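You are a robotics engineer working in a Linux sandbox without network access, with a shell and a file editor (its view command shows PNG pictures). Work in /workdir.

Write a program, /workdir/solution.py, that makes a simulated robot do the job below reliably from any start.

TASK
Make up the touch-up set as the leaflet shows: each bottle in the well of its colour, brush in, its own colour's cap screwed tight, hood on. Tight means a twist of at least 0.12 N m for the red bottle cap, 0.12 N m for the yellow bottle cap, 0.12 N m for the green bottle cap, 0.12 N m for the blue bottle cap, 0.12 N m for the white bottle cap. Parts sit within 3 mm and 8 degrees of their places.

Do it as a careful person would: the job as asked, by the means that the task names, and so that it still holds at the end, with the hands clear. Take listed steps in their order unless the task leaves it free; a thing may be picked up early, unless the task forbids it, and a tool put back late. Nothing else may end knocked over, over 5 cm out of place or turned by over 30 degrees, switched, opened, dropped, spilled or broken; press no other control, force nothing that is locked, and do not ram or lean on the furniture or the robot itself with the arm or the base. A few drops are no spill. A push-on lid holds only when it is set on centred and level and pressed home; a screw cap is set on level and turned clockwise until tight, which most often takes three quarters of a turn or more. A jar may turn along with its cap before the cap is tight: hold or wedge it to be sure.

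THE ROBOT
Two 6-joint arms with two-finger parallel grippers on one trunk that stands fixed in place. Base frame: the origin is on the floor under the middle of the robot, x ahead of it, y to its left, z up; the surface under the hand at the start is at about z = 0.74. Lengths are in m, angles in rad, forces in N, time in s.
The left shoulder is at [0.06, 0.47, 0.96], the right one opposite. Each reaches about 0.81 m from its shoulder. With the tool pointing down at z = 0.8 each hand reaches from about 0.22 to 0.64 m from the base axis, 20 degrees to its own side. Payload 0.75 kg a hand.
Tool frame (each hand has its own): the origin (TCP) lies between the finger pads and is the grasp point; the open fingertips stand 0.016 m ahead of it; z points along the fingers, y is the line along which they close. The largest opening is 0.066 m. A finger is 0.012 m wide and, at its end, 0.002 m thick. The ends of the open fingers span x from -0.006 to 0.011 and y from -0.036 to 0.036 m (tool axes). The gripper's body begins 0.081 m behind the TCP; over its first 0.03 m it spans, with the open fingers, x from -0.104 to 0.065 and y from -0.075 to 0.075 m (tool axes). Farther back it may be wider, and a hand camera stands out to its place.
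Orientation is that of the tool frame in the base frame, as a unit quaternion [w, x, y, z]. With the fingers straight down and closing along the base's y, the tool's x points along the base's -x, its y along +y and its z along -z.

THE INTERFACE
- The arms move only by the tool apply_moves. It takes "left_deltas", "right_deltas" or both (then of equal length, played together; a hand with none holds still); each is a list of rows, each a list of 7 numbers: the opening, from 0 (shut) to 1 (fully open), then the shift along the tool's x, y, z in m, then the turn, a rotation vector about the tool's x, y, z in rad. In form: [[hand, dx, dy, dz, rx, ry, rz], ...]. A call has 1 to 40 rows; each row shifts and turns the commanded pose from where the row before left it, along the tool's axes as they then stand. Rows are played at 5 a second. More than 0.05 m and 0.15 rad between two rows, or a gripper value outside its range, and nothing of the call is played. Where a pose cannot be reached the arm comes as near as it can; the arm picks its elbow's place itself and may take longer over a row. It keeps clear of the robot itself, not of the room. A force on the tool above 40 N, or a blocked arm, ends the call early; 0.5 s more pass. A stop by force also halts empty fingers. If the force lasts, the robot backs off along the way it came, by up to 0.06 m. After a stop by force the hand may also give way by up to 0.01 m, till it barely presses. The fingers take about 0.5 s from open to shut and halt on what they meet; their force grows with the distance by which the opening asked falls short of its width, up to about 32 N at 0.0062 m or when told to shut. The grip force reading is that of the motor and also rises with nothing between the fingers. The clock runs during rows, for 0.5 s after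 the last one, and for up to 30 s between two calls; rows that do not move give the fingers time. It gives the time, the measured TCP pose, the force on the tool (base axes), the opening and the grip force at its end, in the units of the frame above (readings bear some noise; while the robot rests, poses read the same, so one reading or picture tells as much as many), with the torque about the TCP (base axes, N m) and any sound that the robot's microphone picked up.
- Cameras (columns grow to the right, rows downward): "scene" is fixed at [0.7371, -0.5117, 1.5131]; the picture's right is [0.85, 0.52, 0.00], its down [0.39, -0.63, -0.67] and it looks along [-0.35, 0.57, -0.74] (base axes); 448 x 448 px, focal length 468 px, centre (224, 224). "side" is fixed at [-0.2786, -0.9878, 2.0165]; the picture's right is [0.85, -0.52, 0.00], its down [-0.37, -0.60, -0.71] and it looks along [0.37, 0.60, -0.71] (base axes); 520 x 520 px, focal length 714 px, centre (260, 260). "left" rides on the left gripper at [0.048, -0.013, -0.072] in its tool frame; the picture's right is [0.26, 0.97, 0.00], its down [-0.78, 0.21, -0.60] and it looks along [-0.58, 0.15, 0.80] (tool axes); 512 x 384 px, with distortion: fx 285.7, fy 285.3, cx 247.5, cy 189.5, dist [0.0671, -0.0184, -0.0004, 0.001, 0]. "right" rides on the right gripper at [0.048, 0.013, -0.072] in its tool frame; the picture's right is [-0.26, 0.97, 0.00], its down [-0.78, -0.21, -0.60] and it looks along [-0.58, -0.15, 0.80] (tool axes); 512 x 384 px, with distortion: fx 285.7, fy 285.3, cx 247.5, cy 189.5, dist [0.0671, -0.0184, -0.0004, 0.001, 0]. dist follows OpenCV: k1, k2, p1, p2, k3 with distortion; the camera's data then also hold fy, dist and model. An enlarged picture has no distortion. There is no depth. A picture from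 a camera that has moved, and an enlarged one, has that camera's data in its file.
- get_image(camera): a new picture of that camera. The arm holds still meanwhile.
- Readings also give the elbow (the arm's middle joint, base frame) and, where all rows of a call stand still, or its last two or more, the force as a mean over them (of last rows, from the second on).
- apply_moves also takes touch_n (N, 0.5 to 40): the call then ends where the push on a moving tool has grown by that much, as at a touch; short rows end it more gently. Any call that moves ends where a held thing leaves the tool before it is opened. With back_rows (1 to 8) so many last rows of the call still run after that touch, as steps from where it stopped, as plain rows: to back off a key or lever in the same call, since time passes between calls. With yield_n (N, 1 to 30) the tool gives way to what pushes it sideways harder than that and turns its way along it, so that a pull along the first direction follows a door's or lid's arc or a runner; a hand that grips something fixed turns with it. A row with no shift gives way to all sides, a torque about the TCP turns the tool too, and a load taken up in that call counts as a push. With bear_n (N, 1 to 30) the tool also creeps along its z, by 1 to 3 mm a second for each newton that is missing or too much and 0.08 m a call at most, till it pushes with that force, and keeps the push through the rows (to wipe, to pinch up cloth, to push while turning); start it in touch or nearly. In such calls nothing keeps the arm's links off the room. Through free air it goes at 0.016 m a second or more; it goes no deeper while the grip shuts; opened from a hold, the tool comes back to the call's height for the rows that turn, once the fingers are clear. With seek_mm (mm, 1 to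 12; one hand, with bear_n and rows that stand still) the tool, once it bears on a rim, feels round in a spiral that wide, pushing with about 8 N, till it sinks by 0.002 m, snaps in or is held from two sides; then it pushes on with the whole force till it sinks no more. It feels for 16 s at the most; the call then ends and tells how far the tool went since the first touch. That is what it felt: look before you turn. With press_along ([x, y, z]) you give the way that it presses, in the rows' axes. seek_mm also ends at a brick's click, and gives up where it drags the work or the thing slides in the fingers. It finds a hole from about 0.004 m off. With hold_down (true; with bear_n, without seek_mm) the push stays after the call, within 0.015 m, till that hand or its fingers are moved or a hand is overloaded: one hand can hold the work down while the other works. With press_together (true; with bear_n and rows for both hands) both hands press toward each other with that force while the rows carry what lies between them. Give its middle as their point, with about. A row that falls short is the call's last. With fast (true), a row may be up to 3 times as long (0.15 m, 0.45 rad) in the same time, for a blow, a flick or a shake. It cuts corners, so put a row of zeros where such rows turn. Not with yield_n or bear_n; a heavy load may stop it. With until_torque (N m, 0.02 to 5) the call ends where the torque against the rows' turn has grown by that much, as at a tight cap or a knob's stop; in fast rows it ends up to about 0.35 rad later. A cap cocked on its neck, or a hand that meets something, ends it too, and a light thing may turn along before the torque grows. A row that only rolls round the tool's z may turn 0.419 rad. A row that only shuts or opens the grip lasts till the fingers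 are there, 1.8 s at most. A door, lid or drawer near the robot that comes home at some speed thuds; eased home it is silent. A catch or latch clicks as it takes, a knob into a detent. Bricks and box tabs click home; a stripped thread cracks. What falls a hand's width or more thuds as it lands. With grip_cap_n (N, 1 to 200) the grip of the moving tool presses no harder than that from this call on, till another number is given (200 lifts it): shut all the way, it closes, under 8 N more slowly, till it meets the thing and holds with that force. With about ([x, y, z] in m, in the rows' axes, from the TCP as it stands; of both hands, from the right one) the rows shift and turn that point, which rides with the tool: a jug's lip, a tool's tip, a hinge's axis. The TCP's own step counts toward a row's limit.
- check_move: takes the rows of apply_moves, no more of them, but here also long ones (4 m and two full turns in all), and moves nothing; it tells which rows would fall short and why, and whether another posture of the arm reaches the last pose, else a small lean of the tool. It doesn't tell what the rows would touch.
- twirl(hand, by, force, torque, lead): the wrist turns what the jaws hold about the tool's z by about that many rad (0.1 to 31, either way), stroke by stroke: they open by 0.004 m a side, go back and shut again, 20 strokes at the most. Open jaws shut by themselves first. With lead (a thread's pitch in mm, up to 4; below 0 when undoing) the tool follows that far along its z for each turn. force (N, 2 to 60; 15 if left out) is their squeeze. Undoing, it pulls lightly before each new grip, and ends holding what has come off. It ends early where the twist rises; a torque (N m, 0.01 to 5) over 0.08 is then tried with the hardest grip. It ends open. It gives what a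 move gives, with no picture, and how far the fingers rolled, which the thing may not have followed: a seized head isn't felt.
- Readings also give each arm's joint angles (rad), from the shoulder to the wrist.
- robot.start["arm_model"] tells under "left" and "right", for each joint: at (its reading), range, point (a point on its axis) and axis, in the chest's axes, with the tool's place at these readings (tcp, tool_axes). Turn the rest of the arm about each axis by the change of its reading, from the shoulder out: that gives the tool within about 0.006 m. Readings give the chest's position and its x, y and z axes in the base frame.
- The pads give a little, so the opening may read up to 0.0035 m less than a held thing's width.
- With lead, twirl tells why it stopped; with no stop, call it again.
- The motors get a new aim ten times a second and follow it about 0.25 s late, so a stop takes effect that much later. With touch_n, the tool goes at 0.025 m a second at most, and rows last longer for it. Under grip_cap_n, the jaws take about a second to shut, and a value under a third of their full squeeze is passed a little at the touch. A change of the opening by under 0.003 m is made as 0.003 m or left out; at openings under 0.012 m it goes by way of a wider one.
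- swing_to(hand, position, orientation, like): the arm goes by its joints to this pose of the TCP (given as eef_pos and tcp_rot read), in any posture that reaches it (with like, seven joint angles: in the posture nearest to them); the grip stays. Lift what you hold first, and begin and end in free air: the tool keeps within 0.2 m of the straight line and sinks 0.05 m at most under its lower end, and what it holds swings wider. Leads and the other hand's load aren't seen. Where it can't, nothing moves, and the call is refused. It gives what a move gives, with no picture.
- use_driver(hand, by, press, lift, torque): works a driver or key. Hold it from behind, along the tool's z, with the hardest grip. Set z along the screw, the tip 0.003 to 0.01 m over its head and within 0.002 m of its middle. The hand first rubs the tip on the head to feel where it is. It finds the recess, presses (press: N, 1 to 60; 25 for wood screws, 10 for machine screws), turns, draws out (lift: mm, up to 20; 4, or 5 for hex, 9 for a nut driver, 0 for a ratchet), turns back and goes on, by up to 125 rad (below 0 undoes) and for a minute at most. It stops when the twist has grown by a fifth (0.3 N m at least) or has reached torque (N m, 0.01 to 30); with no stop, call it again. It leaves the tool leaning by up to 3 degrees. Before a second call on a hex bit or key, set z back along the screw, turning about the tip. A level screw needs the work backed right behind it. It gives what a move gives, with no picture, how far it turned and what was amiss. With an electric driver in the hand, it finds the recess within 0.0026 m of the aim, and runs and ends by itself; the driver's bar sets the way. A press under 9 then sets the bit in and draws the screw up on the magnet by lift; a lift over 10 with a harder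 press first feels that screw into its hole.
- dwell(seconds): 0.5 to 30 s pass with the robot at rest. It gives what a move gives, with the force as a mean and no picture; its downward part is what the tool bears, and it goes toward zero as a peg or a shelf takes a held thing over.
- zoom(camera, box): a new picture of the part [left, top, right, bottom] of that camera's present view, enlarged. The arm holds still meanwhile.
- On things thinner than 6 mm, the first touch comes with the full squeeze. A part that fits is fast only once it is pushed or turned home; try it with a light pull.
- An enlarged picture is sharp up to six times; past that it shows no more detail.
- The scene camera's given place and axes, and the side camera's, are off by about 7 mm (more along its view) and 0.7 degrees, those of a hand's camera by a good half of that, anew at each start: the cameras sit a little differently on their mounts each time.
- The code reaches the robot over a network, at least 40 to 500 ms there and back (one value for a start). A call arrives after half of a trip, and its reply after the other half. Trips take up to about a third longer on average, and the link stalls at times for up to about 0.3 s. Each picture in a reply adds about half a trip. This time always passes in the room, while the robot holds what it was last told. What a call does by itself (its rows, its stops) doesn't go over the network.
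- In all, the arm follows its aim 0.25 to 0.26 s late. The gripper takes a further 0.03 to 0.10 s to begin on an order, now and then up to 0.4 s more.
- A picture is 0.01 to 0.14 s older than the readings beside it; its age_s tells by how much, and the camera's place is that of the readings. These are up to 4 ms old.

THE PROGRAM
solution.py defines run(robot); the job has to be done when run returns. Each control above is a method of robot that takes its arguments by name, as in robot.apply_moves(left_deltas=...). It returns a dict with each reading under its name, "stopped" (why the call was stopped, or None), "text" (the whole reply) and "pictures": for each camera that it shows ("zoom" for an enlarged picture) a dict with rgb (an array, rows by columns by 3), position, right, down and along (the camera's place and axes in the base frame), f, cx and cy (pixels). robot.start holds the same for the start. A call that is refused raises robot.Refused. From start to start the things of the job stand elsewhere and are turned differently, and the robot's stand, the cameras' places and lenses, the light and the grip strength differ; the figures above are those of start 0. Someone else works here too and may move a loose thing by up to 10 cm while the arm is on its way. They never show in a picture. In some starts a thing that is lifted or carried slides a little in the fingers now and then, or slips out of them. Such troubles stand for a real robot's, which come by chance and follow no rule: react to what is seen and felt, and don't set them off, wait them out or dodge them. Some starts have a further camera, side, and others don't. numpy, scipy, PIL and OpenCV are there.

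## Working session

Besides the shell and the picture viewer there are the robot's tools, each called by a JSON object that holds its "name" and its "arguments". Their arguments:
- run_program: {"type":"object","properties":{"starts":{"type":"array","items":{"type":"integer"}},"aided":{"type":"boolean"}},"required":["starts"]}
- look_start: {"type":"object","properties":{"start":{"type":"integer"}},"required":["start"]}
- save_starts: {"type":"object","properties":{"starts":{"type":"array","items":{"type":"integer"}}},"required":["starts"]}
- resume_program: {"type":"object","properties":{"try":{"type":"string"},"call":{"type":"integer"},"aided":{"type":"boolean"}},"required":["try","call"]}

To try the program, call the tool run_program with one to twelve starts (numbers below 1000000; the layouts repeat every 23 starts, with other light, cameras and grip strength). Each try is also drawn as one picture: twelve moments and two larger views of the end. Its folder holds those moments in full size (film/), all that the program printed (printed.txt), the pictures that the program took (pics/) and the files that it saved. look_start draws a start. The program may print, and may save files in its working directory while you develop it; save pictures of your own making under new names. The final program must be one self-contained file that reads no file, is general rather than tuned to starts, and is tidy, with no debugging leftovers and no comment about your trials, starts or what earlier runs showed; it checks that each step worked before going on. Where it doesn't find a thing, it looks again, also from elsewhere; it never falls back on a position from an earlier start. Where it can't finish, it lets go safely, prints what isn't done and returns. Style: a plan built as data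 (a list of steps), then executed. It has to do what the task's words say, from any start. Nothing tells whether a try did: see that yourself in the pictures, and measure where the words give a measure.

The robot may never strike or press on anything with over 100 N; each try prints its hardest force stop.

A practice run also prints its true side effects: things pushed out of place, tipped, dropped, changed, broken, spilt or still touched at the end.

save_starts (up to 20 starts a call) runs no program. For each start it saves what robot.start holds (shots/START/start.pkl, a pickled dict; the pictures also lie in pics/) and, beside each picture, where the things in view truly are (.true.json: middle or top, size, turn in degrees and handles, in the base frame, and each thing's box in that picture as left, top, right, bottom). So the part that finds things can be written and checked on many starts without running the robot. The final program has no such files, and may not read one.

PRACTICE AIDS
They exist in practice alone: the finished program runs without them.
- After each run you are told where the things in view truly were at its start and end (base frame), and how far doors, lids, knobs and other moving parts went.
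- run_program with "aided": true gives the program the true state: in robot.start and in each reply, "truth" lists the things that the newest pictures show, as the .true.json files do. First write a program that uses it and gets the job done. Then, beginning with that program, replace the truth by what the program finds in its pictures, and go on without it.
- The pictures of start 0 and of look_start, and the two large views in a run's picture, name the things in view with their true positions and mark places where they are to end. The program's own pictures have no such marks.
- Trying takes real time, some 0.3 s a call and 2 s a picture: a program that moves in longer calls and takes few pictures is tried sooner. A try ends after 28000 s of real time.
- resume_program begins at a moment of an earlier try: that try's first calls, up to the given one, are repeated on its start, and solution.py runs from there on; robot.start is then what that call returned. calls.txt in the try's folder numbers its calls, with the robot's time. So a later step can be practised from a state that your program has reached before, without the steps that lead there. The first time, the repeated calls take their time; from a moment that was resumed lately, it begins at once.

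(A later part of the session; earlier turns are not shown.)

```bash
cd /workdir; cat src/00_head.py src/80_hands.py; cat /tmp/e31.py; cat /tmp/e30.py
```

```text
"""Make up the touch-up set: bottles into their wells, brushes in, caps screwed on, hood on."""
import collections
import contextlib
import copy
import itertools
from dataclasses import dataclass, replace

import cv2
import numpy as np
from scipy import linalg, ndimage
from scipy.spatial import ConvexHull
from scipy.spatial.transform import Rotation

MM = 0.001
DEG = np.pi / 180
X, Y, Z = np.eye(3)
DOWN = np.diag([-1.0, 1, -1])


def TRACE(*args):
    pass
# ---------------------------------------------------------------- picking up and putting down

def locate(world, thing, views, reach=7, tries=2, rise=1, tilts=(0.7, 0.7)):
    """Fit a thing at rest to the views, within about `reach` mm beside and `rise` mm over or under where it was,
    and tilted by about so many degrees round x and y. Returns whether it is there."""
    rocks, core = thing.kind == 'brush' and abs(thing.axis[2]) < 0.9, CORES[thing.kind]
    spread = spread_about(thing.pose, core, (reach, reach, rise), (*((3, 3) if rocks else tilts), reach * 1.5))
    guesses = [spin(unit(np.cross(thing.axis, Z)) * rock * DEG, carry(thing.pose, core * MM * Z)) @ thing.pose for rock in (0, 8, -8)[:1 + 2 * rocks]]
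    solids = world.solids(thing, opaque=True) + world.loads()
    fits = [fit_well(thing.shape, guess, views, spread, solids, tries) for guess in guesses]
    fit = max(fits, key=lambda fit: fit.support + fit.hold + 0.04 * (fit is fits[0]))
    TRACE('locate', views[-1], [(thing.shape, fit.pose)], f'{thing.name} {fit.support:.2f} {fit.count} {fit.hold:.2f} {(gap(thing.pose, fit.pose) / (MM, MM, MM, DEG, DEG, DEG)).round(1)}')
    good = fit.support > (0.55 if rise == 1 else 0.62) and fit.count > 20
    if good:
        thing.pose = fit.pose
    return good


def look_at(world, arm, thing, room=1.5):
    return world.look(arm, carry(thing.pose if thing.in_hand is None else arm.pose @ thing.in_hand, SKINS[thing.kind] * room))


def sight_load(world, arm):
    """See how the held thing sits in the fingers; it may have slid there. The hood's plain handle doesn't show that."""
    thing = arm.held
    if thing.kind == 'hood':
        return
    view = look_at(world, arm, thing)
    guess, pad, lever = view.tool @ thing.in_hand, carry(view.tool, PAD), np.eye(6)
    lever[:3, 3:] = np.cross(pad - guess[:3, 3], np.eye(3)).T
    shape, fits = replace(thing, colour='shaded').shape if thing.colour == 'white' else thing.shape, []
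    for slid, turned in ((2, 5), (5, 15)):
        spread = lever @ spread_of((slid, 0.4, slid), (1, turned, 1), view.tool[:3, :3]) @ lever.T
        fits.append(fit_well(shape, guess, [view], spread, tries=1 + 4 * len(fits)))
        if fits[0].support > 0.7:
            break
    fit = fits[-1] if fits[-1].support > fits[0].support + 0.1 else fits[0]
    TRACE('load', view, [(shape, fit.pose)], f'{thing.name} {fit.support:.2f} {fit.count} {len(fits)} {(gap(thing.in_hand, inv(view.tool) @ fit.pose) / (MM, MM, MM, DEG, DEG, DEG)).round(1)}')
    if fit.support > 0.5 and fit.count > 15:
        thing.in_hand = inv(view.tool) @ fit.pose


def roomy_opening(world, arm, tool, thing, width):
    """The opening that keeps the fingers clearest of both a thing and its neighbours."""
    spares = SPARE + np.array([0, 1, 2, 4]) * MM
    solids = [solid for solid in world.solids(thing) if solid[0] not in (BOARD, TABLE)]
    room = [clearance(gripper_balls(width + 2 * spare, arm.mount), tool, solids)[0] for spare in spares]
    return min(width + 2 * spares[np.minimum(spares, room).argmax()], FULL_OPENING)


def hover(world, thing, leg):
    """Take the hand to just before its grip and look at the thing. Returns whether it lies as planned."""
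    arm = leg.arm
    world.use(arm)
    thing.pose = leg.start
    arm.opening = min(leg.width + 0.018, FULL_OPENING)
    world.travel(arm, leg.tool(thing.pose) @ BACK_OFF)
    if thing.kind == 'hood':                    # once it is held, it veils the tray
        world.sight_tray(world.look(arm))
    if not locate(world, thing, [look_at(world, arm, thing)], tries=4):
        world.robot.dwell(seconds=1.5)
        seen = locate(world, thing, [look_at(world, arm, thing, 2.5)], 12, 10)
        if not seen and all(length(thing.at - point) > 0.005 for point in world.blind_spots):
            world.blind_spots.append(thing.at)
            raise Trouble(f'the {thing.name} is not where it was')
    moved = gap(leg.tool(leg.start), leg.tool(thing.pose))
    return length(moved[:3]) < 0.005 and length(moved[3:]) < 9 * DEG


def take(world, thing, leg):
    """Put the fingers round a thing and shut them. For a thin one they reach deeper, at the risk of touching the board."""
    arm, width = leg.arm, leg.width - leg.slack
    goal = leg.tool(thing.pose) @ shift(Z * 0.0015 * (width < 0.013))
    opening = arm.opening = roomy_opening(world, arm, goal, thing, leg.width)
    arm.slide(goal @ shift(-0.018 * Z))
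    trim = 0.4 * (carry(goal, -0.018 * Z) - arm.pose[:3, 3])
    arm.slide(shift(trim) @ goal, 0.01)
    if length(miss := goal[:3, 3] - arm.pose[:3, 3]) > 0.0025:
        TRACE('trim grip', None, (), (miss / MM).round(1))
        arm.slide(shift(trim + 0.5 * miss) @ goal, 0.01)
    TRACE('at grip', None, (), (gap(arm.pose, goal) / (MM, MM, MM, DEG, DEG, DEG)).round(1))
    arm.grip(0)
    TRACE('take', None, (), f'{thing.name} width {arm.width / MM:.1f} of {leg.width / MM:.1f} open {opening / MM:.0f}')
    if not max(width - 5 * MM, 0.8 * MM) < arm.width < width + 3 * MM:
        arm.grip(opening)
        raise Trouble(f'missed the {thing.name}')
    in_hand = inv(arm.pose) @ thing.pose @ leg.skew
    middle = carry(in_hand @ leg.grip, PAD)
    squared = spin(swing((in_hand @ leg.grip)[:3, 1], Y), middle)
    arm.held, arm.held_width, thing.in_hand, thing.home = thing, arm.width, shift(-middle[1] * Y) @ squared @ in_hand, None


def lift(world, arm):
    """Raise the held thing till it is clear, first drawing it out if it lies under the rack."""
    balls, start = world.balls(arm), arm.pose
    solids = [solid for solid in world.solids() if solid[0] not in (BOARD, TABLE)]

    def room(way, solids):
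        poses = [shift(way * share + 0.003 * Z) @ start for share in (0.25, 0.6, 1)] + [shift(way + Z * z) @ start for z in (0.014, 0.027, 0.04)]
        return clearance(balls, poses, solids, 0.003).min() if np.isfinite(arm.joints_at(poses)).all() else -1

    way = 0 * Z
    if arm.held.kind != 'hood' and -1 < room(way, [(RACK_BAR, world.tray)]) < 0.003:
        ways = [way] + [level(bearing) * size for size in (0.012, 0.025, 0.045, 0.06) for bearing in np.arange(12) * np.pi / 6]
        way = max(ways, key=lambda way: room(way, solids) - 0.04 * length(way))
        TRACE('draw out', None, (), f'{(way / MM).round()} {room(way, solids) / MM:.1f}')
        arm.slide(shift(way + 0.004 * Z) @ start, 0.01)
    tops = [top for top in (shift(way + Z * z) @ start for z in (0.02, 0.04, 0.07, 0.1)) if np.isfinite(arm.joints_at(top)).all()]
    if tops:
        arm.slide(next((top for top in tops[1:] if clearance(balls[balls[:, 3] == 0], top, solids)[0] > 0), tops[-1]))


def release(world, arm):
    """Open the fingers and draw them back."""
    thing = arm.held
    thing.pose = arm.pose @ thing.in_hand
    arm.held = thing.in_hand = None
    arm.grip(roomy_opening(world, arm, arm.pose, thing, arm.held_width + 1.5 * MM))
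    arm.slide(arm.pose @ BACK_OFF)


def put_down(world, arm, pose):
    thing = arm.held
    world.travel(arm, raised(pose, 0.03) @ inv(thing.in_hand))
    sight_load(world, arm)
    goal = pose @ inv(thing.in_hand)
    arm.slide(raised(goal, 0.006))
    arm.slide(goal, 0.006, force=-0.5 * Z)
    TRACE('down', None, (), (gap(arm.pose, goal) / (MM, MM, MM, DEG, DEG, DEG)).round(1))
    release(world, arm)
    thing.pose = pose


def fetch(world, thing, goal=None):
    """Take a thing up in a grip that suits its goal. Returns the arm and the pose in which it is to arrive."""
    for _ in range(8):
        leg = best_leg(world, thing, goal)
        if hover(world, thing, leg):
            take(world, thing, leg)
            lift(world, leg.arm)
            if leg.last:
                return leg.arm, leg.end
            put_down(world, leg.arm, leg.end)
    raise Trouble(f'found no grip for the {thing.name}')


def effort(world, thing, goal=None):
    try:
        return plan_leg(world, thing, goal).cost
    except Cornered:
        return np.inf


def effort_with(world, thing, other, pose):
    """How hard it would be to take a thing up if another stood in this pose."""
    pose, other.pose = other.pose, pose
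    cost = effort(world, thing)
    other.pose = pose
    return cost


def make_way(world, thing, seat):
    """Set aside the loose things that corner this one, and those that it would corner from its seat."""
    others = sorted((other for other in world.loose() if other is not thing), key=lambda other: length(other.at - thing.at))
    for other in others:
        in_way = (length(other.at - thing.at) < 0.15 and (cost := effort(world, thing)) > GRAZING
                  and effort_with(world, thing, other, raised(other.pose, -1)) < cost - 20)
        walled_in = (other.kind != 'hood' and length(other.at - seat[:3, 3]) < 0.12
                     and effort_with(world, other, thing, seat) > effort(world, other) + 6)
        if in_way or walled_in:
            TRACE('set aside', None, (), f'{other.name} {in_way} {walled_in}')
            put_down(world, *fetch(world, other))


def free_hand(world, arm):
    """Put back what a hand holds, and draw its fingers out from among the things."""
    if arm.held:
        arm.note(world.robot.dwell(seconds=0.6))
    if arm.held and arm.width > 0.4 * arm.held_width:
        with contextlib.suppress(Trouble):
            lift(world, arm)
            put_down(world, arm, arm.held.pose)
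    if arm.held:
        arm.held.in_hand, arm.held = None, None
    if arm.opening == 0:
        arm.grip(arm.width + 2 * SPARE + 4 * MM)
    if arm.pose[2, 3] < TRAY_Z + 0.09:
        with contextlib.suppress(Trouble):
            arm.slide(arm.pose @ BACK_OFF)
def show(robot,tag):
    r=robot.zoom(camera='left',box=[0,0,512,384])
    t={x['name']:x for x in r['truth']}
    print(tag,*['%s t%d y%d'%(v['centre'],v['tilt'],v['yaw']) for k,v in t.items() if k.startswith('red bottle')],end=' | ')
def exp(robot):
    world,done=load('/workdir/runs/042_start314/ck/0630.pkl',robot); robot=world.robot; arm=world.arms['left']
    arm.note(robot.r.start); arm.aim,arm.aim_known,arm.lean=arm.reading,False,np.zeros(6); arm.opening=0
    arm.grip(CAP_WIDTH+2*SPARE); show(robot,'open')
    p=arm.pose
    if V==1:
        for k in (1,2,3,4):
            arm.slide(p@spin(Z*k*10*DEG,PAD)); show(robot,'roll%d'%k)
    if V==2:
        for k in (4,8,12):
            arm.grip(CAP_WIDTH+2*SPARE+k*MM); show(robot,'wider%d'%k)
    arm.slide(arm.pose@BACK_OFF); show(robot,'end')
def run(robot):
    _G['start']=None; guarded(exp,robot)
V=2
def show(robot,tag,cam='scene'):
    r=robot.zoom(camera='left',box=[0,0,512,384])
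    t={x['name']:x for x in r['truth']}
    cv2.imwrite('x_%s.jpg'%tag,r['pictures']['zoom']['rgb'][:,:,::-1])
    print(tag,'t%.1f'%r.get('t',0),*['%s %s t%d'%(k[:9],v['centre'],v['tilt']) for k,v in t.items() if k.startswith('red')])
def exp(robot):
    world,done=load('/workdir/runs/042_start314/ck/%s'%CK,robot); robot=world.robot; arm=world.arms['left']
    arm.note(robot.r.start); arm.aim,arm.aim_known,arm.lean=arm.reading,False,np.zeros(6); arm.opening=0
    show(robot,'shut')
    arm.grip(CAP_WIDTH+2*SPARE); show(robot,'open')
    robot.dwell(seconds=3); show(robot,'waited')
    arm.take_aim(); show(robot,'aimed')
    p=arm.pose
    for k in (1,2,3,4):
        arm.slide(p@shift(-.012*k*Z)); print(arm.width,arm.force,end=' '); show(robot,'up%d'%k)
    robot.dwell(seconds=2); show(robot,'end')
def run(robot):
    _G['start']=None; guarded(exp,robot)
CK='0630.pkl'
```

```bash
cd /workdir; cat src/40_arm.py src/70_plan.py
```

```text
# ---------------------------------------------------------------- the arm's joints

SIDES = {'left': 1, 'right': -1}
UPPER_ARM, FOREARM, HAND = np.array([0.0596, 0, 0.2999]), 0.3, 0.1998
LOWEST = np.array([-1.9, -1.4, 0.60, -2.6, 0.33, -2.95])
HIGHEST = np.array([1.9, 1.19, 2.90, 2.6, 2.10, 2.95])
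FULL_OPENING = 0.066
STIFFNESS = np.array([200, 285, 245, 40, 40, 10])       # N m per rad


def links(shoulder, q):
    """Each joint's axis and a point on it, and the tool's pose. Both arms count their angles as the right one does."""
    rot, at, axes, points = np.eye(3), shoulder, [], []
    for angle, axis, reach in zip(q, (Z, Y, Y, Z, Y, Z), (0 * Z, UPPER_ARM, FOREARM * Z, 0 * Z, HAND * Z, 0 * Z)):
        axes.append(rot @ axis)
        points.append(at)
        rot = rot @ turn(axis * angle)
        at = at + rot @ reach
    return np.array(axes), np.array(points), frame(rot, at)


def jacobian(shoulder, q, point=None):
    """The nudge of the tool, about the point or else its own origin, for a turn of each joint."""
    axes, points, tool = links(shoulder, q)
    return np.c_[np.cross(axes, (tool[:3, 3] if point is None else point) - points), axes].T


def joints_for(shoulder, poses):
    """Joint angles for one tool pose or many, with the elbow up and the wrist unflipped; not a number where out of reach."""
    poses = np.asarray(poses)
    wrist = poses[..., :3, 3] - HAND * poses[..., :3, 2] - shoulder
    out, far, upper = np.hypot(wrist[..., 0], wrist[..., 1]), np.linalg.norm(wrist, axis=-1), length(UPPER_ARM)
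    crook = np.arctan2(UPPER_ARM[0], UPPER_ARM[2])
    with np.errstate(invalid='ignore'):
        bend = np.arccos((far ** 2 - upper ** 2 - FOREARM ** 2) / (2 * upper * FOREARM))
    waist = np.arctan2(wrist[..., 1], wrist[..., 0])
    lift = np.arctan2(out, wrist[..., 2]) - np.arctan2(FOREARM * np.sin(bend), upper + FOREARM * np.cos(bend)) - crook
    pitch, zero = lift + bend + crook, np.zeros_like(waist)
    cw, sw, cp, sp = np.cos(waist), np.sin(waist), np.cos(pitch), np.sin(pitch)
    back = np.stack([np.stack([cw * cp, sw * cp, -sp], -1), np.stack([-sw, cw, zero], -1),
                     np.stack([cw * sp, sw * sp, cp], -1)], -2)
    m = back @ poses[..., :3, :3]
    return np.stack([waist, lift, bend + crook, np.arctan2(m[..., 1, 2], m[..., 0, 2]),
                     np.arccos(np.clip(m[..., 2, 2], -1, 1)), np.arctan2(m[..., 2, 1], -m[..., 2, 0])], -1)


def room_to_limits(q):
    """The least angle between any joint and the end of the range in which it works well."""
    return np.nan_to_num(np.minimum(q - LOWEST, HIGHEST - q).min(-1), nan=-1.0)


def give(shoulder, q):
    """How far each joint sags under the arm's weight, and how far friction lets it trail its aim."""
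    axes, points, tool = links(shoulder, q)
    hand = 8.3 * np.cross(carry(tool, (-0.012, 0, -0.12)) - points, -Z)
    arm = np.cross(8.8 * (points[2] - points[1]) + 4.0 * (points[3] - points[1]), -Z) @ axes[1]
    load = (hand * axes).sum(1) + arm * np.eye(6)[1]
    sag = load * (0, 3.3, 0.8, 6, 6, 0) + (0, 0, 3.5, 0, 0, 0)
    return sag * 0.001, (np.array([2.5, 10, 8, 3.5, 4.5, 4.5]) + abs(load) * (0, 1.1, 0, 0, 0, 0)) * 0.001


def eased(count):
    """Shares of a way for so many rows, setting out and arriving gently."""
    speed = np.minimum(np.minimum(np.arange(count) + 1.0, 0.75 * (count - np.arange(count)) - 0.35), 2)
    return np.cumsum(speed) / speed.sum()


class Trouble(Exception):
    """A step did not go as it should."""


class Cornered(Trouble):
    """The fingers can't get at a thing."""


class Arm:
    """One arm. Its poses and joint angles are the true ones: the readings plus the errors that calibration finds."""

    def __init__(self, robot, side):
        self.robot, self.side = robot, side
        self.mounting = np.array([0.06, 0.47 * SIDES[side], 0.96])
        self.errors = np.zeros(15)                      # joints' zeros, the camera's mount, the shoulder's place
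        self.habit = np.zeros((2, 6))                   # what each joint was seen to trail beyond `give`, falling and rising
        self.lean = np.zeros(6)                         # the side of its friction on which each joint rests
        self.opening = FULL_OPENING
        self.held, self.held_width, self.aim, self.aim_known = None, 0, None, False
        self.note(robot.start)
        self.told_mount = inv(links(self.mounting, self.reading)[2]) @ View(robot.start['pictures'][side]).told

    @property
    def shoulder(self):
        return self.mounting + self.errors[12:]

    @property
    def mount(self):
        return nudged(self.told_mount, self.errors[6:12])

    @property
    def joints(self):
        return self.reading + self.errors[:6]

    @property
    def pose(self):
        return self.pose_at(self.joints)

    def pose_at(self, joints):
        return links(self.shoulder, joints)[2]

    def joints_at(self, poses):
        return joints_for(self.shoulder, poses)

    def solids(self):
        """A generous outline of the arm, for what it hides from a camera."""
        _, points, tool = links(self.shoulder, self.joints)
        joints, cube = [points[1] - 0.15 * Z, *points[1:4], carry(tool, -0.12 * Z)], corners(*[(-48, 48)] * 3)
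        limbs = [(Piece(np.vstack([a + cube, b + cube])), np.eye(4)) for a, b in itertools.pairwise(joints)]
        hand = [block((-25, 25), (-80, 80), (-135, -70)), block((-112, 70), (-30, 30), (-145, -62))]
        return limbs + [(piece, tool) for piece in hand + finger_shape(self.width)]

    def note(self, reply):
        mirror = -SIDES[self.side]
        self.reading = np.array(reply[self.side + '_joint angles'])[[0, 1, 3, 4, 5, 6]] * (mirror, 1, 1, mirror, 1, mirror)
        self.width = reply[self.side + '_finger_gap']
        self.torque = np.array(reply[self.side + '_wrist_torque'])
        self.force = np.array(reply[self.side + '_contact_force'])
        self.reply = reply

    def note_camera(self, told):
        """A picture tells the arm's pose afresh."""
        slope = jacobian(self.mounting, self.reading)
        miss = gap(links(self.mounting, self.reading)[2], told @ inv(self.told_mount))
        self.reading = self.reading + np.linalg.solve(slope.T @ slope + 1e-4 * np.eye(6), slope.T @ miss)

    def take_aim(self):
        """Give the motors a known aim that keeps the arm where it is."""
        self.aim, self.lean = self.reading - give(self.mounting, self.reading)[0], np.zeros(6)
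        pose = links(self.mounting, self.aim)[2]
        x, y, z, w = Rotation.from_matrix(pose[:3, :3]).as_quat()
        try:
            self.note(self.robot.swing_to(hand=self.side, position=pose[:3, 3].tolist(), orientation=[w, x, y, z]))
        except self.robot.Refused:
            self.aim = self.reading
        self.aim_known = True

    def play(self, aims, **options):
        """Send the motors through these aims, a row or more for each. Returns why the robot stopped short, if it did."""
        rows, at = [], links(self.mounting, self.aim)[2]
        for aim in aims:
            whole = gap(at, links(self.mounting, aim)[2])
            parts = int(max(length(whole[:3]) / 0.047, length(whole[3:]) / 0.142)) + 1
            for k in range(1, parts + 1):
                pose = links(self.mounting, self.aim + (aim - self.aim) * k / parts)[2]
                step, at = inv(at) @ pose, pose
                rows.append([self.opening / FULL_OPENING, *step[:3, 3].tolist(), *turn_of(step[:3, :3]).tolist()])
            self.aim = aim
        for k in range(0, len(rows), 40):
            self.note(self.robot.apply_moves(**{self.side + '_deltas': rows[k:k + 40]}, **options))
            if self.reply['stopped']:
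                self.aim, self.lean, self.aim_known = self.reading, np.zeros(6), False
                return self.reply['stopped']
            if self.held and self.width < 0.4 * self.held_width:
                return 'the fingers are empty'
        return None

    def follow(self, path, force=None, **options):
        """Move through these joint angles, a row for each, aiming past them by the joints' sag and friction.
        With a force (N, base axes), the tool also bears that hard on what it meets."""
        if not np.isfinite(path).all():
            raise Trouble('out of reach')
        if not self.aim_known:
            self.take_aim()
        aims, start = [], self.reading
        edge = start
        for joints in path:
            wanted = joints - self.errors[:6]
            moving = abs(wanted - edge) > 0.0009
            self.lean = np.where(moving, np.sign(wanted - edge), self.lean)
            edge = np.where(moving, wanted, edge)
            sag, trail = give(self.mounting, wanted)
            habit = np.where(self.lean > 0, self.habit[1], self.habit[0])
            aim = wanted - sag + trail * self.lean - habit
            if force is None:
                aims.append(np.where(edge != start, aim, self.aim))
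            else:
                aims.append(aim + jacobian(self.shoulder, joints)[:3].T @ force / STIFFNESS)
        stopped = self.play(aims, **options)
        if force is None and not stopped:
            sure = abs(edge - start) > 0.004
            self.habit[(self.lean > 0).astype(int), np.arange(6)] += 0.3 * sure * np.clip(self.reading - wanted, -0.01, 0.01)
        return stopped

    def line(self, start, goal, stride=0.02):
        """Joint angles along the straight way between two poses."""
        whole = gap(start, goal)
        count = int(max(length(whole[:3]) / stride, length(whole[3:]) / (5 * stride)) + 2)
        return list(self.joints_at([nudged(start, whole * share) for share in eased(count)]))

    def slide(self, goal, stride=0.02, **options):
        if stopped := self.follow(self.line(self.pose, goal, stride), **options):
            raise Trouble(f'the {self.side} arm stopped: {stopped}')

    def grip(self, opening):
        self.opening = float(np.clip(opening, 0, FULL_OPENING))
        self.play([self.aim])
# ---------------------------------------------------------------- choosing grips and relays

@dataclass
class Hold:
    """A way to grip a thing, at any pitch of the hand about the line along which the fingers close."""
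    height: float               # mm along the thing's axis
    depth: float                # mm by which the fingertips reach past that
    width: float                # mm
    yaw: float = 0              # degrees by which that line is turned about the axis
    endways: bool = False       # that line lies along the axis
    risk: float = 0             # cost as against the surest grip

    def grip(self, pitch, twist=0):
        """The tool's pose in the thing's frame."""
        rot = turn(Z * (self.yaw * DEG + twist)) @ turn(X * self.endways * np.pi / 2) @ turn(Y * pitch) @ DOWN
        return frame(rot, Z * self.height * MM) @ shift(np.array([-3, 0, self.depth - 16]) * MM)


def stem_hold(height, skew=0):
    """A grip on a brush's stem, square or so many rad askew; less deep toward the tip, which may lie on the board."""
    return Hold(height, 4.3 + 0.13 * height, 4 / np.cos(skew) + 8 * np.tan(skew), risk=8 + 0.04 * height ** 2 + 15 * skew)


HOLDS = {'bottle': [Hold(9, 6, 30, yaw) for yaw in (0, 90, 180, 270)],
         'cap': [Hold(4, 5, 26), Hold(0, 4, 27, endways=True, risk=6)],
         'brush': [Hold(21, 4, 16), *map(stem_hold, (2, -5, -11, -16)), Hold(21, -3.6, 12, endways=True, risk=34),
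                   Hold(0, 4, 54, endways=True, risk=30)],
         'hood': [*(Hold(41, 5, 50 + (skew != 0), yaw + skew, risk=abs(skew) / 2) for yaw in (0, 180) for skew in (0, 11, -11, 19, -19)),
                  *(Hold(41, 5, 14, yaw, risk=4) for yaw in (90, 270))]}
PAD = np.array([3, 0, 11]) * MM     # where things sit between the fingers
SPARE = 4 * MM                      # the least room beside each open finger
GRAZING = 60                        # the least cost of a grip in which a finger may graze something
MOUTHS = {'bottle': 0.0185, 'brush': 0.040, 'cap': 0.017, 'hood': 0.075}    # how far each kind goes down into its place
BACK_OFF = shift(-0.045 * Z)
CAP_WIDTH, STROKE_STEP = 26 * MM, 7.5 * DEG


def grips_of(thing, holds, mount):
    """All tool poses in which the gripper clears the rest of a thing, each with the width gripped and its risk."""
    found = []
    for hold in holds:
        grips = np.array([hold.grip(k * 7.5 * DEG) for k in range(-24, 24)])
        rest = [solid for solid in thing.solids(np.eye(4)) if solid[0].distance(Z * hold.height * MM) > 0]
        room = clearance(gripper_balls(hold.width * MM, mount), grips, rest)
        found += [(grip, hold.width * MM, hold.risk) for grip in grips[room > -0.0005]]
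    return map(np.array, zip(*found))


def likenesses(kind, pose, rolls=(0,)):
    """The poses that can't be told from this one; of a lying round thing, those with y level or rolled by so many degrees."""
    if kind == 'bottle':
        return pose[None]
    if kind == 'hood':
        return pose @ YAWS[::12]
    if abs(pose[2, 2]) > 0.95:
        return pose @ YAWS
    return np.concatenate([pose @ spin(Z * (np.arctan2(pose[2, 1], pose[2, 0]) + roll * DEG)) @ YAWS[::12] for roll in rolls])


def posture_cost(arm, tools):
    """How awkward the arm is in each of these tool poses."""
    joints = arm.joints_at(tools)
    room = room_to_limits(joints)
    cost = 5 * (1 + tools[..., 2, 2]) + 15 * np.maximum(0.2 - room, 0) + 0.15 * abs(np.nan_to_num(joints[..., 5]))
    return np.where(room > 0.02, cost, np.inf)


def crowding_cost(arm, tools, opening, solids):
    """How near the gripper comes to the solids in each of these tool poses, and on its way in and out."""
    balls = gripper_balls(opening, arm.mount)
    tips, rest = (np.vstack([some, some - (0, 0, 0.02, 0)]) for some in (balls[balls[:, 2] > 0.008], balls[balls[:, 2] <= 0.008]))
    rest = np.vstack([rest, balls[balls[:, 3] > 0] + (*BACK_OFF[:3, 3], 0)])
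    near, far = clearance(tips, tools, solids, 0.008), clearance(rest, tools, solids, 0.012)
    cost = 3 * (1 - near / 0.008) ** 2 + 12 * (1 - far / 0.012) ** 2 + (far < 0.002) * (GRAZING - 8000 * far + 16)
    return np.where((near > -0.001) & (far > -0.0015), cost, np.inf)


def free_spots(world, thing):
    """Places on the board with room round them, spread over it."""
    border = 15 * (thing.kind == 'hood')
    grid = carry(world.tray, corners(np.arange(border - 172, 100 - border, 15), np.arange(border - 330, 331 - border, 15), (-30,)))
    standing = [solid for solid in world.solids(thing) if carry(solid[1], solid[0].points)[:, 2].max() > BOARD_Z + 0.004]
    room = clearance(np.array([(0, 0, 0.005, 0), (0, 0, 0.03, 0)]), [shift(point) for point in grid], standing, 0.06)
    spots = []
    for k in np.argsort(0.03 * grid[:, 0] + 0.01 * abs(grid[:, 1]) - room):
        if room[k] > 0.032 and all(length(grid[k] - spot) > 0.055 for spot in spots):
            spots.append(grid[k])
    return spots


def relay_places(world, thing):
    """Ways to leave a thing on the board for a new grip, each with its likenesses."""
    heights = dict(STANCES[thing.kind])
    stances = [shift(Z * heights[0] * MM)] if 0 in heights else []
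    if not stances or thing.axis[2] < 0.7:
        flat = frame(turn(Y * np.pi / 2), np.array([-HOLDS[thing.kind][0].height, 0, heights[90]]) * MM)
        stances += list(flat @ YAWS[::6]) if thing.kind == 'bottle' else [flat]
    kinds = []
    for stance in stances:
        alike = len(likenesses(thing.kind, stance))
        kinds += [likenesses(thing.kind, yaw @ stance) for yaw in (YAWS[:1] if alike == 24 else YAWS[::2])]
    return [shift(spot) @ poses for spot in free_spots(world, thing) for poses in kinds]


@dataclass
class Leg:
    """One carry of a thing in one grip."""
    arm: Arm
    grip: np.ndarray
    width: float
    start: np.ndarray
    end: np.ndarray
    last: bool
    cost: float                 # of this leg and those after it
    skew: np.ndarray            # the turn that the fingers give the thing as they shut, in its own frame
    slack: float = 0            # by how much that makes it narrower than `width`

    def tool(self, pose):
        return pose @ self.skew @ self.grip


def plan_leg(world, thing, goal=None, holds=None):
    """The first leg of the easiest way to get a thing to its goal, if need be by way of relays on the board.
    With no goal, any free place on the board will do."""
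    goals = [] if goal is None else [likenesses(thing.kind, goal)]
    places = [likenesses(thing.kind, thing.pose, (0, 13, -13))] + goals + relay_places(world, thing)
    numbers = np.arange(len(places))
    final = numbers == 1 if goals else numbers > 0
    poses, place = np.concatenate(places), np.repeat(numbers, [len(p) for p in places])
    firsts = np.searchsorted(place, numbers)
    arms, solids = list(world.arms.values()), world.solids(thing)
    grips, widths, risks = grips_of(thing, holds or HOLDS[thing.kind], arms[0].mount)
    upward = poses[:, 2, :3]
    rows, columns = np.nonzero((abs(upward @ grips[:, :3, 1].T) < 0.26) & (upward @ grips[:, :3, 2].T < -0.42))
    cost = np.full((len(poses), 2, len(grips)), np.inf, np.float32)
    for a, arm in enumerate(arms):
        cost[rows, a, columns] = posture_cost(arm, poses[rows] @ grips[columns]) + risks[columns] / 2
    load = np.c_[SKINS[thing.kind], np.zeros(len(SKINS[thing.kind]))]
    checked = set()

    def check(p, a):
        """Add the costs of crowding at one place for one arm."""
        checked.add((p, a))
        rows, columns = np.nonzero(np.isfinite(cost[:, a]) & (place == p)[:, None])
        tools = poses[rows] @ grips[columns]
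        above = raised(tools, 0.03 + MOUTHS[thing.kind] * (0 < p <= len(goals)))
        extra = np.where(np.isfinite(posture_cost(arms[a], tools @ BACK_OFF) + posture_cost(arms[a], above)), 0, np.inf)
        for width in np.unique(widths[columns]):
            same = widths[columns] == width
            extra[same] += crowding_cost(arms[a], tools[same], width + 2 * SPARE, solids)
        if 0 < p <= len(goals):                 # with its camera underneath, a hand doesn't see the seat
            extra += 8 * np.maximum(-tools[:, 2, 0] - 0.3, 0)
        if p > len(goals) and len(rows):
            room = clearance(load, [raised(poses[rows[0]], z) for z in (0.015, 0.03, 0.045)], solids, 0.015).min()
            extra += 600 * (0.015 - room) if room > 0.008 else np.inf
        cost[rows, a, columns] += extra

    for p, a in itertools.product(range(1 + len(goals)), range(2)):
        check(p, a)
    while True:
        left = np.where(final, 0, np.inf)
        for _ in range(4):
            onward = cost + np.where(place == 0, np.inf, left[place])[:, None, None].astype(np.float32)
            total = cost + onward.min(0) + 10
            left = np.minimum(left, np.minimum.reduceat(total.min((1, 2)), firsts))
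        if not np.isfinite(left[0]):
            raise Cornered
        legs, p = [], 0
        while not final[p]:
            k, a, g = np.unravel_index(total[place == p].argmin(), total[place == p].shape)
            legs.append((a, g, firsts[p] + k, onward[:, a, g].argmin()))
            p = place[legs[-1][3]]
        new = {(place[k], a) for a, _, *ends in legs for k in ends} - checked
        if not new:
            a, g, start, end = legs[0]
            TRACE('plan', None, (), f'{thing.name} {left[0]:.1f} ' + ' | '.join(f'{arms[a].side} w{widths[g] / MM:.0f} tilt{np.arccos(-(poses[s] @ grips[g])[2, 2]) / DEG:.0f}>{np.arccos(-(poses[e] @ grips[g])[2, 2]) / DEG:.0f} to {poses[e][:3, 3].round(3)}' for a, g, s, e in legs) + f' checks {len(checked)}')
            return Leg(arms[a], grips[g], widths[g], poses[start], poses[end], len(legs) == 1, left[0], np.eye(4))
        for p, a in new:
            check(p, a)


def legs_askew(world, brush):
    """Legs to a relay in which the fingers come askew at a brush's stem, and turn it square as they shut."""
    for angle, height, way in itertools.product(np.array([25, 45, 60]) * DEG, (-3, -10, -16), (1, -1)):
        turned = Thing(brush.kind, brush.colour, spin(Z * way * angle, carry(brush.pose, Z * height * MM)) @ brush.pose)
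        with contextlib.suppress(Cornered):
            leg = plan_leg(world, turned, holds=[stem_hold(height, angle)])
            yield replace(leg, start=brush.pose, last=False, skew=inv(brush.pose) @ leg.start, slack=leg.width - 4 * MM)


def best_leg(world, thing, goal):
    legs = []
    with contextlib.suppress(Cornered):
        legs.append(plan_leg(world, thing, goal))
    if thing.kind == 'brush' and all(leg.cost > GRAZING for leg in legs):
        legs += legs_askew(world, thing)
    if not legs:
        raise Cornered(f'no grip gets the {thing.name} to its place')
    return min(legs, key=lambda leg: leg.cost)


def plan_strokes(world, cap):
    """The arm, and its grips from first to last, for the longest clockwise stroke on a cap that sits on its bottle."""
    best, solids = (0, None, None), world.solids(cap)
    for arm, pitch in itertools.product(world.arms.values(), np.arange(-7, 8) * 7.5 * DEG):
        grips = np.array([HOLDS['cap'][0].grip(pitch, -k * STROKE_STEP) for k in range(48)])
        tools = cap.pose @ grips
        cost = posture_cost(arm, tools) + posture_cost(arm, tools @ BACK_OFF) * 0.01
        fit = np.isfinite(cost)
        if fit.any():
            cost[fit] += crowding_cost(arm, tools[fit], CAP_WIDTH + 2 * SPARE, solids)
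        for first in np.flatnonzero(np.isfinite(cost)):
            span = np.arange(first, first + 28) % 48
            worth = np.arange(28) / (8 + np.arange(28)) / (10 + np.maximum.accumulate(cost[span]))
            if worth.max() > best[0]:
                best = worth.max(), arm, grips[span[:worth.argmax() + 1]]
    if best[1] is None:
        raise Trouble(f'no room to turn the {cap.name}')
    return best[1:]
```

```bash
cd /workdir; cat src/60_world.py tools/trace.py
```

```text
# ---------------------------------------------------------------- what stands where

STAND = block((-400, 190), (-620, 620), (700, 835))
ALL_THINGS = block((-235, 150), (-470, 500), (-42, 78))     # the space in which loose things may stand, in the tray's frame


@dataclass(eq=False)
class Thing:
    kind: str
    colour: str
    pose: np.ndarray                        # in the base frame, as last seen
    in_hand: np.ndarray = None              # in the tool frame, while it is held
    home: str = None                        # the well at which it has been put, by its colour, or 'tray'
    oriented: bool = False                  # whether its label or its mouth has been seen
    capped: bool = False                    # whether it is a bottle that carries its brush and cap about

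    def __post_init__(self):
        self.shape = (capped_shape if self.capped else SHAPES[self.kind])(self.colour)
        self.name = f'{self.colour} {self.kind}' if self.kind in ('bottle', 'cap') else self.kind

    @property
    def at(self):
        return self.pose[:3, 3]

    @property
    def axis(self):
        return self.pose[:3, 2]

    def solids(self, pose=None):
        return [(piece, self.pose if pose is None else pose) for piece in self.shape if piece.planes is not None]


def clearance(balls, poses, solids, most=0.025):
    """For each pose, the least distance of the balls that ride on it from the solids, up to `most`."""
    poses = np.asarray(poses).reshape(-1, 4, 4)
    points = (balls[:, :3] @ poses[:, :3, :3].transpose(0, 2, 1) + poses[:, None, :3, 3]).reshape(-1, 3)
    radii = np.tile(balls[:, 3], len(poses))
    low, high = np.ascontiguousarray(points.T - radii - most), np.ascontiguousarray(points.T + radii + most)
    least, largest = low.min(1), high.max(1)
    room = np.full(len(points), most)
    for piece, pose in solids:
        box = carry(pose, piece.box)
        bottom, top = box.min(0), box.max(0)
        if (least > top).any() or (largest < bottom).any():
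            continue
        near = np.flatnonzero((low[2] < top[2]) & (low[1] < top[1]) & (high[1] > bottom[1]) & (low[0] < top[0]) & (high[0] > bottom[0]))
        if len(near):
            room[near] = np.minimum(room[near], piece.distance(carry(inv(pose), points[near])) - radii[near])
    return room.reshape(len(poses), -1).min(1)


class World:
    """The arms, the fixed bench and the loose things, with safe ways to move among them and to look at them."""

    def __init__(self, robot):
        self.robot = robot
        self.arms = {side: Arm(robot, side) for side in SIDES}
        self.calibration = Calibration(self.arms.values(), shift((0.55, 0, TRAY_Z)))
        self.fixed_cameras = {name: View(picture).told for name, picture in robot.start['pictures'].items() if name not in SIDES}
        self.things = []
        self.blind_spots = []                   # places where a hand once failed to see a thing from close by
        self.unexplored = [ALL_THINGS]
        self.wound = set()                      # the colours whose cap has been turned on its bottle

    @property
    def tray(self):
        return self.calibration.tray

    def at_well(self, kind, colour):
        return next((thing for thing in self.things if thing.kind == kind and thing.home == colour), None)

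    def loose(self):
        return [thing for thing in self.things if thing.home is None]

    def solids(self, *without, opaque=False):
        """All that stands in a hand's way, or only what stands in a camera's."""
        fixed = [(piece, self.tray) for piece in BENCH + (self.unexplored + [WALL]) * (not opaque) if piece.planes is not None]
        loose = [solid for thing in self.things if thing.in_hand is None and thing not in without for solid in thing.solids()]
        return fixed + [(STAND, np.eye(4))] + [solid for solid in loose if solid[0].look or not opaque]

    def balls(self, arm, opening=None):
        """The outline of a hand with what it holds."""
        balls = gripper_balls(arm.width if opening is None else opening, arm.mount)
        if arm.held:
            balls = np.vstack([balls, np.c_[carry(arm.held.in_hand, SKINS[arm.held.kind]), np.zeros(len(SKINS[arm.held.kind]))]])
        return balls

    def route(self, arm, start, goal, margin=0.022):
        """Joint angles from start to goal, with the arm turned from the wall and raised as far as it takes to clear everything."""
        balls = self.balls(arm, max(arm.width, arm.opening))
        sweep = max(length(gap(arm.pose_at(a), arm.pose_at(b)) * (1, 1, 1, 0.12, 0.12, 0.12))
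                    for a, b in itertools.pairwise(np.linspace(start, goal, 5))) * 4
        count = int(sweep / 0.012) + 2
        path, gone = np.linspace(start, goal, count), np.linspace(0, sweep, count)
        apart = np.maximum(abs(gone[:, None] - gone) - 0.025, 0)
        for joint, solids in enumerate(([(WALL, self.tray)], [solid for solid in self.solids() if solid[0] is not WALL])):
            ends = clearance(balls, [arm.pose_at(start), arm.pose_at(goal)], solids, margin) - 0.002
            wanted = np.minimum(margin - 0.001, np.minimum(ends[0] + gone, ends[1] + sweep - gone))
            axes, _, poses = map(np.array, zip(*(links(arm.shoulder, joints) for joints in path)))
            notch = np.array([spin(axis * -0.03, arm.shoulder) for axis in axes[:, joint]])
            dodge, near = np.zeros(count), np.arange(count)
            while len(near := near[clearance(balls, poses[near], solids, margin) < wanted[near]]):
                dodge[near] += 0.03
                poses[near] = notch[near] @ poses[near]
                if dodge.max() > 0.47:
                    raise Trouble('no free way')
            path[:, joint] -= np.maximum(dodge - 1.5 * apart, 0).max(1)
        return np.vstack([start, path, goal])

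    def travel(self, arm, goal, pace=1.0):
        """Take a hand through free air to a pose."""
        joints = arm.joints_at(goal)
        if not np.isfinite(joints).all():
            raise Trouble('out of reach')
        route = self.route(arm, arm.joints, joints)
        poses = [arm.pose_at(joints) for joints in route]
        steps = np.array([gap(a, b) for a, b in itertools.pairwise(poses)])
        rows = np.max([np.linalg.norm(steps[:, :3], axis=1) / 0.036, np.linalg.norm(steps[:, 3:], axis=1) / 0.125,
                       abs(np.diff(route, axis=0)).max(1) / 0.16], 0)
        marks = np.r_[0, np.cumsum(rows / pace + 1e-9)]
        shares = eased(int(marks[-1] + 2.7)) * marks[-1]
        if stopped := arm.follow(np.stack([np.interp(shares, marks, column) for column in route.T], 1)):
            raise Trouble(f'the {arm.side} arm stopped on its way: {stopped}')

    def park(self, arm):
        side = SIDES[arm.side]
        pose = frame(turn(Z * side * -0.2) @ DOWN, (0.27, side * 0.43, 1.0))
        if length(gap(arm.pose, pose)) > 0.08:
            self.travel(arm, pose)

    def use(self, arm):
        """Give this arm the table."""
        for other in self.arms.values():
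            if other is not arm:
                self.park(other)

    def zoom(self, camera, pose, points):
        """A picture from a camera that stands at this pose, enlarged as far as still shows the points."""
        lens = self.robot.start['pictures'][camera]
        size = np.array(lens['rgb'].shape[1::-1], float)
        middle, share = size / 2, 1.0
        if points is not None:
            local = carry(inv(pose), points)
            flat = local[:, :2] / np.maximum(local[:, 2:], 0.02)
            pixels = np.clip(flat * lens['f'] + (lens['cx'], lens['cy']), 0, size)
            share = np.clip(((np.ptp(pixels, axis=0) + 24) / size).max(), 0.17, 1)
            middle = np.clip((pixels.min(0) + pixels.max(0)) / 2, size * share / 2, size * (1 - share / 2))
        box = np.r_[middle - size * share / 2, middle + size * share / 2].round().astype(int).tolist()
        return View(self.robot.zoom(camera=camera, box=box)['pictures']['zoom'])

    def gaze(self, camera, points=None):
        """A view from a fixed camera."""
        view = self.zoom(camera, self.fixed_cameras[camera], points)
        view.pose = self.fixed_cameras[camera]
        view.screens = [solid for arm in self.arms.values() for solid in arm.solids()]
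        return view

    def look(self, arm, points=None):
        """A view from a hand's camera."""
        view = self.zoom(arm.side, arm.pose @ arm.mount, points)
        arm.note_camera(view.told)
        view.arm, view.reading, view.width_held = arm, arm.reading, arm.width
        return self.aligned(view)

    def aligned(self, view):
        """Place a hand camera's view by the newest calibration, with the hand's own fingers as screens."""
        arm = view.arm
        view.tool = arm.pose_at(view.reading + arm.errors[:6])
        view.pose = view.tool @ arm.mount
        view.screens = [(piece, view.tool) for piece in finger_shape(view.width_held)]
        return view

    def loads(self):
        """What the hands hold, as far as it hides things."""
        return [solid for arm in self.arms.values() if arm.held for solid in arm.held.solids(arm.pose @ arm.held.in_hand) if solid[0].look]

    def screens(self):
        """The things that may hide the bench."""
        return self.loads() + [solid for thing in self.things if thing.in_hand is None for solid in thing.solids() if solid[0].look]

    def sight_tray(self, view):
        """Add what a view shows of the tray to the calibration."""
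        arm = view.arm
        solids = self.screens()
        spread = self.calibration.doubt(arm, self.tray[:3, 3])
        fit = fit_well(BENCH, self.tray, [view], spread * 2 + spread_of(1, 0.3), solids)
        fit = fit_shape(BENCH, fit.pose, [view], spread_of(8, 3), solids, seek=False)
        good = fit.support > 0.66 and fit.hold > 0.64 and fit.count > 40
        if good:
            self.calibration.saw_tray(arm, view, fit)
            self.aligned(view)
        TRACE('tray', view, [(BENCH, self.tray if good else fit.pose)], f'{fit.support:.2f} {fit.count} {fit.hold:.2f}')
        return good

    def sight_fingers(self, arm):
        """Find the camera's place on the hand from how it sees the fingers."""
        views, shapes = [], []
        for opening in (0.022, 0.05):
            arm.grip(opening)
            view = self.look(arm)
            eye = arm.told_mount[:3, 3]
            view.pose, view.screens = arm.told_mount, []
            shape = [Piece(piece.points - eye, piece.look) for piece in finger_shape(arm.width)]
            fit = fit_shape(shape, shift(eye), [view], spread_of(4, 0.2), start=views[-1].pose if views else None)
            fit = fit_shape(shape, shift(eye), [view], spread_of(4, 0.2), start=fit.pose)
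            fit = fit_shape(shape, shift(eye), [view], spread_of(4, 0.2), start=fit.pose, seek=False)
            TRACE('fingers', view, [(shape, fit.pose)], f'{fit.support:.2f}')
            views.append(fit)
        good = [fit for fit in views if fit.support > 0.6]
        if good:
            middle = np.mean([gap(shift(eye), fit.pose) for fit in good], 0)
            self.calibration.saw_fingers(arm, shift(eye) @ inv(nudged(shift(eye), middle)) @ arm.told_mount, good[-1].spread)
        return bool(good)

    def viewpoint(self, arm, point, distance=0.17, way=None, slant=0.45):
        """A free pose from which a hand's camera sees a point past the fingers, looking about along `way`
        and that far from straight down."""
        sight = unit(np.array([-0.22, 0.04 * SIDES[arm.side], 1]))
        outward = heading(point - arm.shoulder)
        rots = np.array([turn(Z * (outward + yaw)) @ turn(Y * -lean) @ DOWN
                         for yaw in np.arange(-5, 6) * 0.4 for lean in np.arange(-2, 7) * 0.16])
        poses = np.tile(np.eye(4), (len(rots), 1, 1))
        poses[:, :3, :3], poses[:, :3, 3] = rots, point - rots @ (arm.mount[:3, 3] + sight * distance)
        joints, sights = arm.joints_at(poses), rots @ sight
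        wish = np.sin(slant) * (level(outward) if way is None else way) - np.cos(slant) * Z
        cost = np.linalg.norm(sights - wish, axis=1) + 0.05 * abs(np.nan_to_num(joints - arm.joints)).max(1)
        order = [k for k in np.argsort(cost) if room_to_limits(joints[k]) > 0.03]
        for k in order[:25]:
            if clearance(self.balls(arm), poses[k], self.solids())[0] > 0.018:
                return poses[k], cost[k]
        return None, np.inf

    def approach(self, point, distance, way=None, slant=0.45, within=np.inf, arms=None):
        """Take the camera of the hand that does it best to such a viewpoint. Returns that arm, if any comes near enough."""
        options = [(*self.viewpoint(arm, point, distance, way, slant), arm) for arm in arms or self.arms.values()]
        pose, cost, arm = min(options, key=lambda option: option[1])
        if cost >= within:
            return None
        self.use(arm)
        arm.opening = FULL_OPENING
        self.travel(arm, pose)
        return arm

    def close_views(self, point, size):
        """Views of what lies within `size` mm of a point from two sides, each after the camera has got used to the light."""
        views = []
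        for bearing in (-1.0, 1.0):
            if arm := self.approach(point, 0.23 if self.unexplored else 0.19, level(bearing)):
                self.robot.dwell(seconds=1.5)
                views.append(self.look(arm, point + corners(*[(-size, size)] * 3)))
        return views
# ---- development tracing (appended to experiments only)
import os, pickle, time, sys, traceback
np.set_printoptions(precision=4,suppress=True,linewidth=200)
os.makedirs('tr',exist_ok=True); os.makedirs('ck',exist_ok=True); _log=open('log.txt','w',buffering=1); _n=[0]; _t=[0,0]; _truth={'last':[],'fixed':[]}; import resource; _G={}
def LOG(*a): print('[%d %.0fs cpu%.0f]'%(_t[1],_t[0],time.process_time()),*a,file=_log)
def tpose(t):
    return frame(Rotation.from_euler('ZX',[t['yaw'],t['tilt']],degrees=True).as_matrix(),t['centre'])
def tkind(t):
    n=t['name']; return 'bottle' if 'touch-up bottle' in n else 'cap' if 'cap' in n else 'brush' if 'brush' in n else 'hood' if 'hood' in n else None
def told(thing,pool=None,at=None):
    at=thing.at if at is None else at
    ts=[t for t in (pool or _truth['last']) if tkind(t)==thing.kind and (thing.kind in('brush','hood') or thing.colour in t['name']) and 'centre' in t]
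    if not ts: return 'untold'
    t=min(ts,key=lambda t:length(np.array(t['centre'])-at))
    return 'true-est %s yaw %.0f tilt %.0f'%(((np.array(t['centre'])-at)/MM).round(1),t['yaw'],t['tilt'])
def TRACE(tag,view=None,items=(),text=''):
    if isinstance(view,World):
        LOG(tag,'tray',(view.tray[:3,3]/MM).round(1),round(heading(view.tray[:3,0])/DEG,2),'missing',missing(view))
        for t in view.things: LOG('   ',t.name,t.home,(t.at/MM).round(),'axis',t.axis.round(2),told(t,_truth.get('fixed')))
        return
    if tag=='step':
        f=sys._getframe(1).f_locals
        save((f['world'],f['done']),'ck/%04d'%_t[1])
    if tag in('locate','load') and items:
        th=sys._getframe(1).f_locals['thing']; text+=' | '+told(th,None,items[0][1][:3,3])
    if view is None: return LOG(tag,text)
    _n[0]+=1; im=np.clip(view.rgb,0,255).astype(np.uint8)[:,:,::-1].copy()
    for k,(shape,pose) in enumerate(items):
        P,N,L=outline(shape,pose,view,(),200)
        for u in view.project(P)[0]: cv2.circle(im,tuple((u*16).astype(int)),8,((255,0,255),(0,255,0),(0,0,255))[min(k,2)],-1,cv2.LINE_AA,4)
    t='%d %s %s'%(_n[0],tag,text); cv2.putText(im,t,(3,14),0,.45,(0,0,0),3); cv2.putText(im,t,(3,14),0,.45,(0,255,255),1)
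    cv2.imwrite('tr/%04d.jpg'%_n[0],im,[1,85]); LOG('pic',t)
_tl=open('truth.pkl','wb')
class Spy:
    def __init__(s,r): s.r=r; s.start=r.start; s.Refused=r.Refused; s.see(r.start,'start',{})
    def see(s,out,name,kw):
        _t[0]=out.get('t',_t[0])
        if 'truth' in out and out.get('pictures'):
            _truth['last']=out['truth']; pickle.dump((_t[1],_t[0],out['truth']),_tl); _tl.flush()
            if name=='start': _truth['fixed']=list(out['truth'])
            elif kw.get('camera') in('scene','side'):
                for t in out['truth']:
                    if tkind(t) in('bottle','cap','hood'): _truth['fixed']=[o for o in _truth['fixed'] if o['name']!=t['name']]
                    _truth['fixed'].append(t)
    def __getattr__(s,name):
        def f(**kw):
            try: out=getattr(s.r,name)(**kw)
            except s.Refused as e: _t[1]+=1; LOG('REFUSED',name,e); raise
            _t[1]+=1; s.see(out,name,kw)
            if out.get('stopped') and 'torque' not in out['stopped']: LOG('STOPPED',name,out['stopped'])
            if out.get('sound') or 'sound' in out.get('text','').lower(): LOG('SOUND',[l for l in out['text'].split('\n') if 'sound' in l.lower()])
            return out
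        return f
def fmt(d): return np.r_[d[:3]/MM,d[3:]/DEG].round(1)
_rec=open('plays.pkl','wb'); _play=Arm.play
def play(s,aims,**o):
    a0,r0=s.aim,s.reading; out=_play(s,aims,**o)
    pickle.dump(dict(k='play',n=_t[1],t=_t[0],side=s.side,aim0=a0,r0=r0,aims=np.array(aims),r=s.reading,F=s.force,T=s.torque,o=o,w=s.width,held=s.held and s.held.kind,stop=out,habit=s.habit.copy(),fn=[sys._getframe(i).f_code.co_name for i in (1,2,3)]),_rec); _rec.flush(); return out
Arm.play=play
def save(obj,name):
    class P(pickle.Pickler):
        def persistent_id(s,o):
            if isinstance(o,Spy): return 'ROBOT'
            if isinstance(o,Step): return 'STEP%d'%PLAN.index(o)
            if isinstance(o,type) and globals().get(o.__name__) is o and o.__module__==World.__module__: return o.__name__
    with open(name+'.pkl','wb') as f: P(f,2).dump((obj,_t[1],_G['start']))
def load(path,robot):
    robot=Spy(robot)
    class U(pickle.Unpickler):
        def persistent_load(s,i): return robot if i=='ROBOT' else PLAN[int(i[4:])] if i.startswith('STEP') else globals()[i]
    obj,_t[1],start=U(open(path,'rb')).load(); robot.start=_G['start']=start
    return obj
def guarded(f,*a):
    try: return f(*a)
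    except Exception:
        LOG('CRASH',traceback.format_exc()); print('CRASH',traceback.format_exc()[-300:])
    finally: LOG('END rss',resource.getrusage(0).ru_maxrss>>10)
_run=run
def run(robot):
    _G['start']={'pictures':{k:{**p,'rgb':p['rgb'][:,:,:1]*0} for k,p in robot.start['pictures'].items()}}
    guarded(_run,Spy(robot))
```

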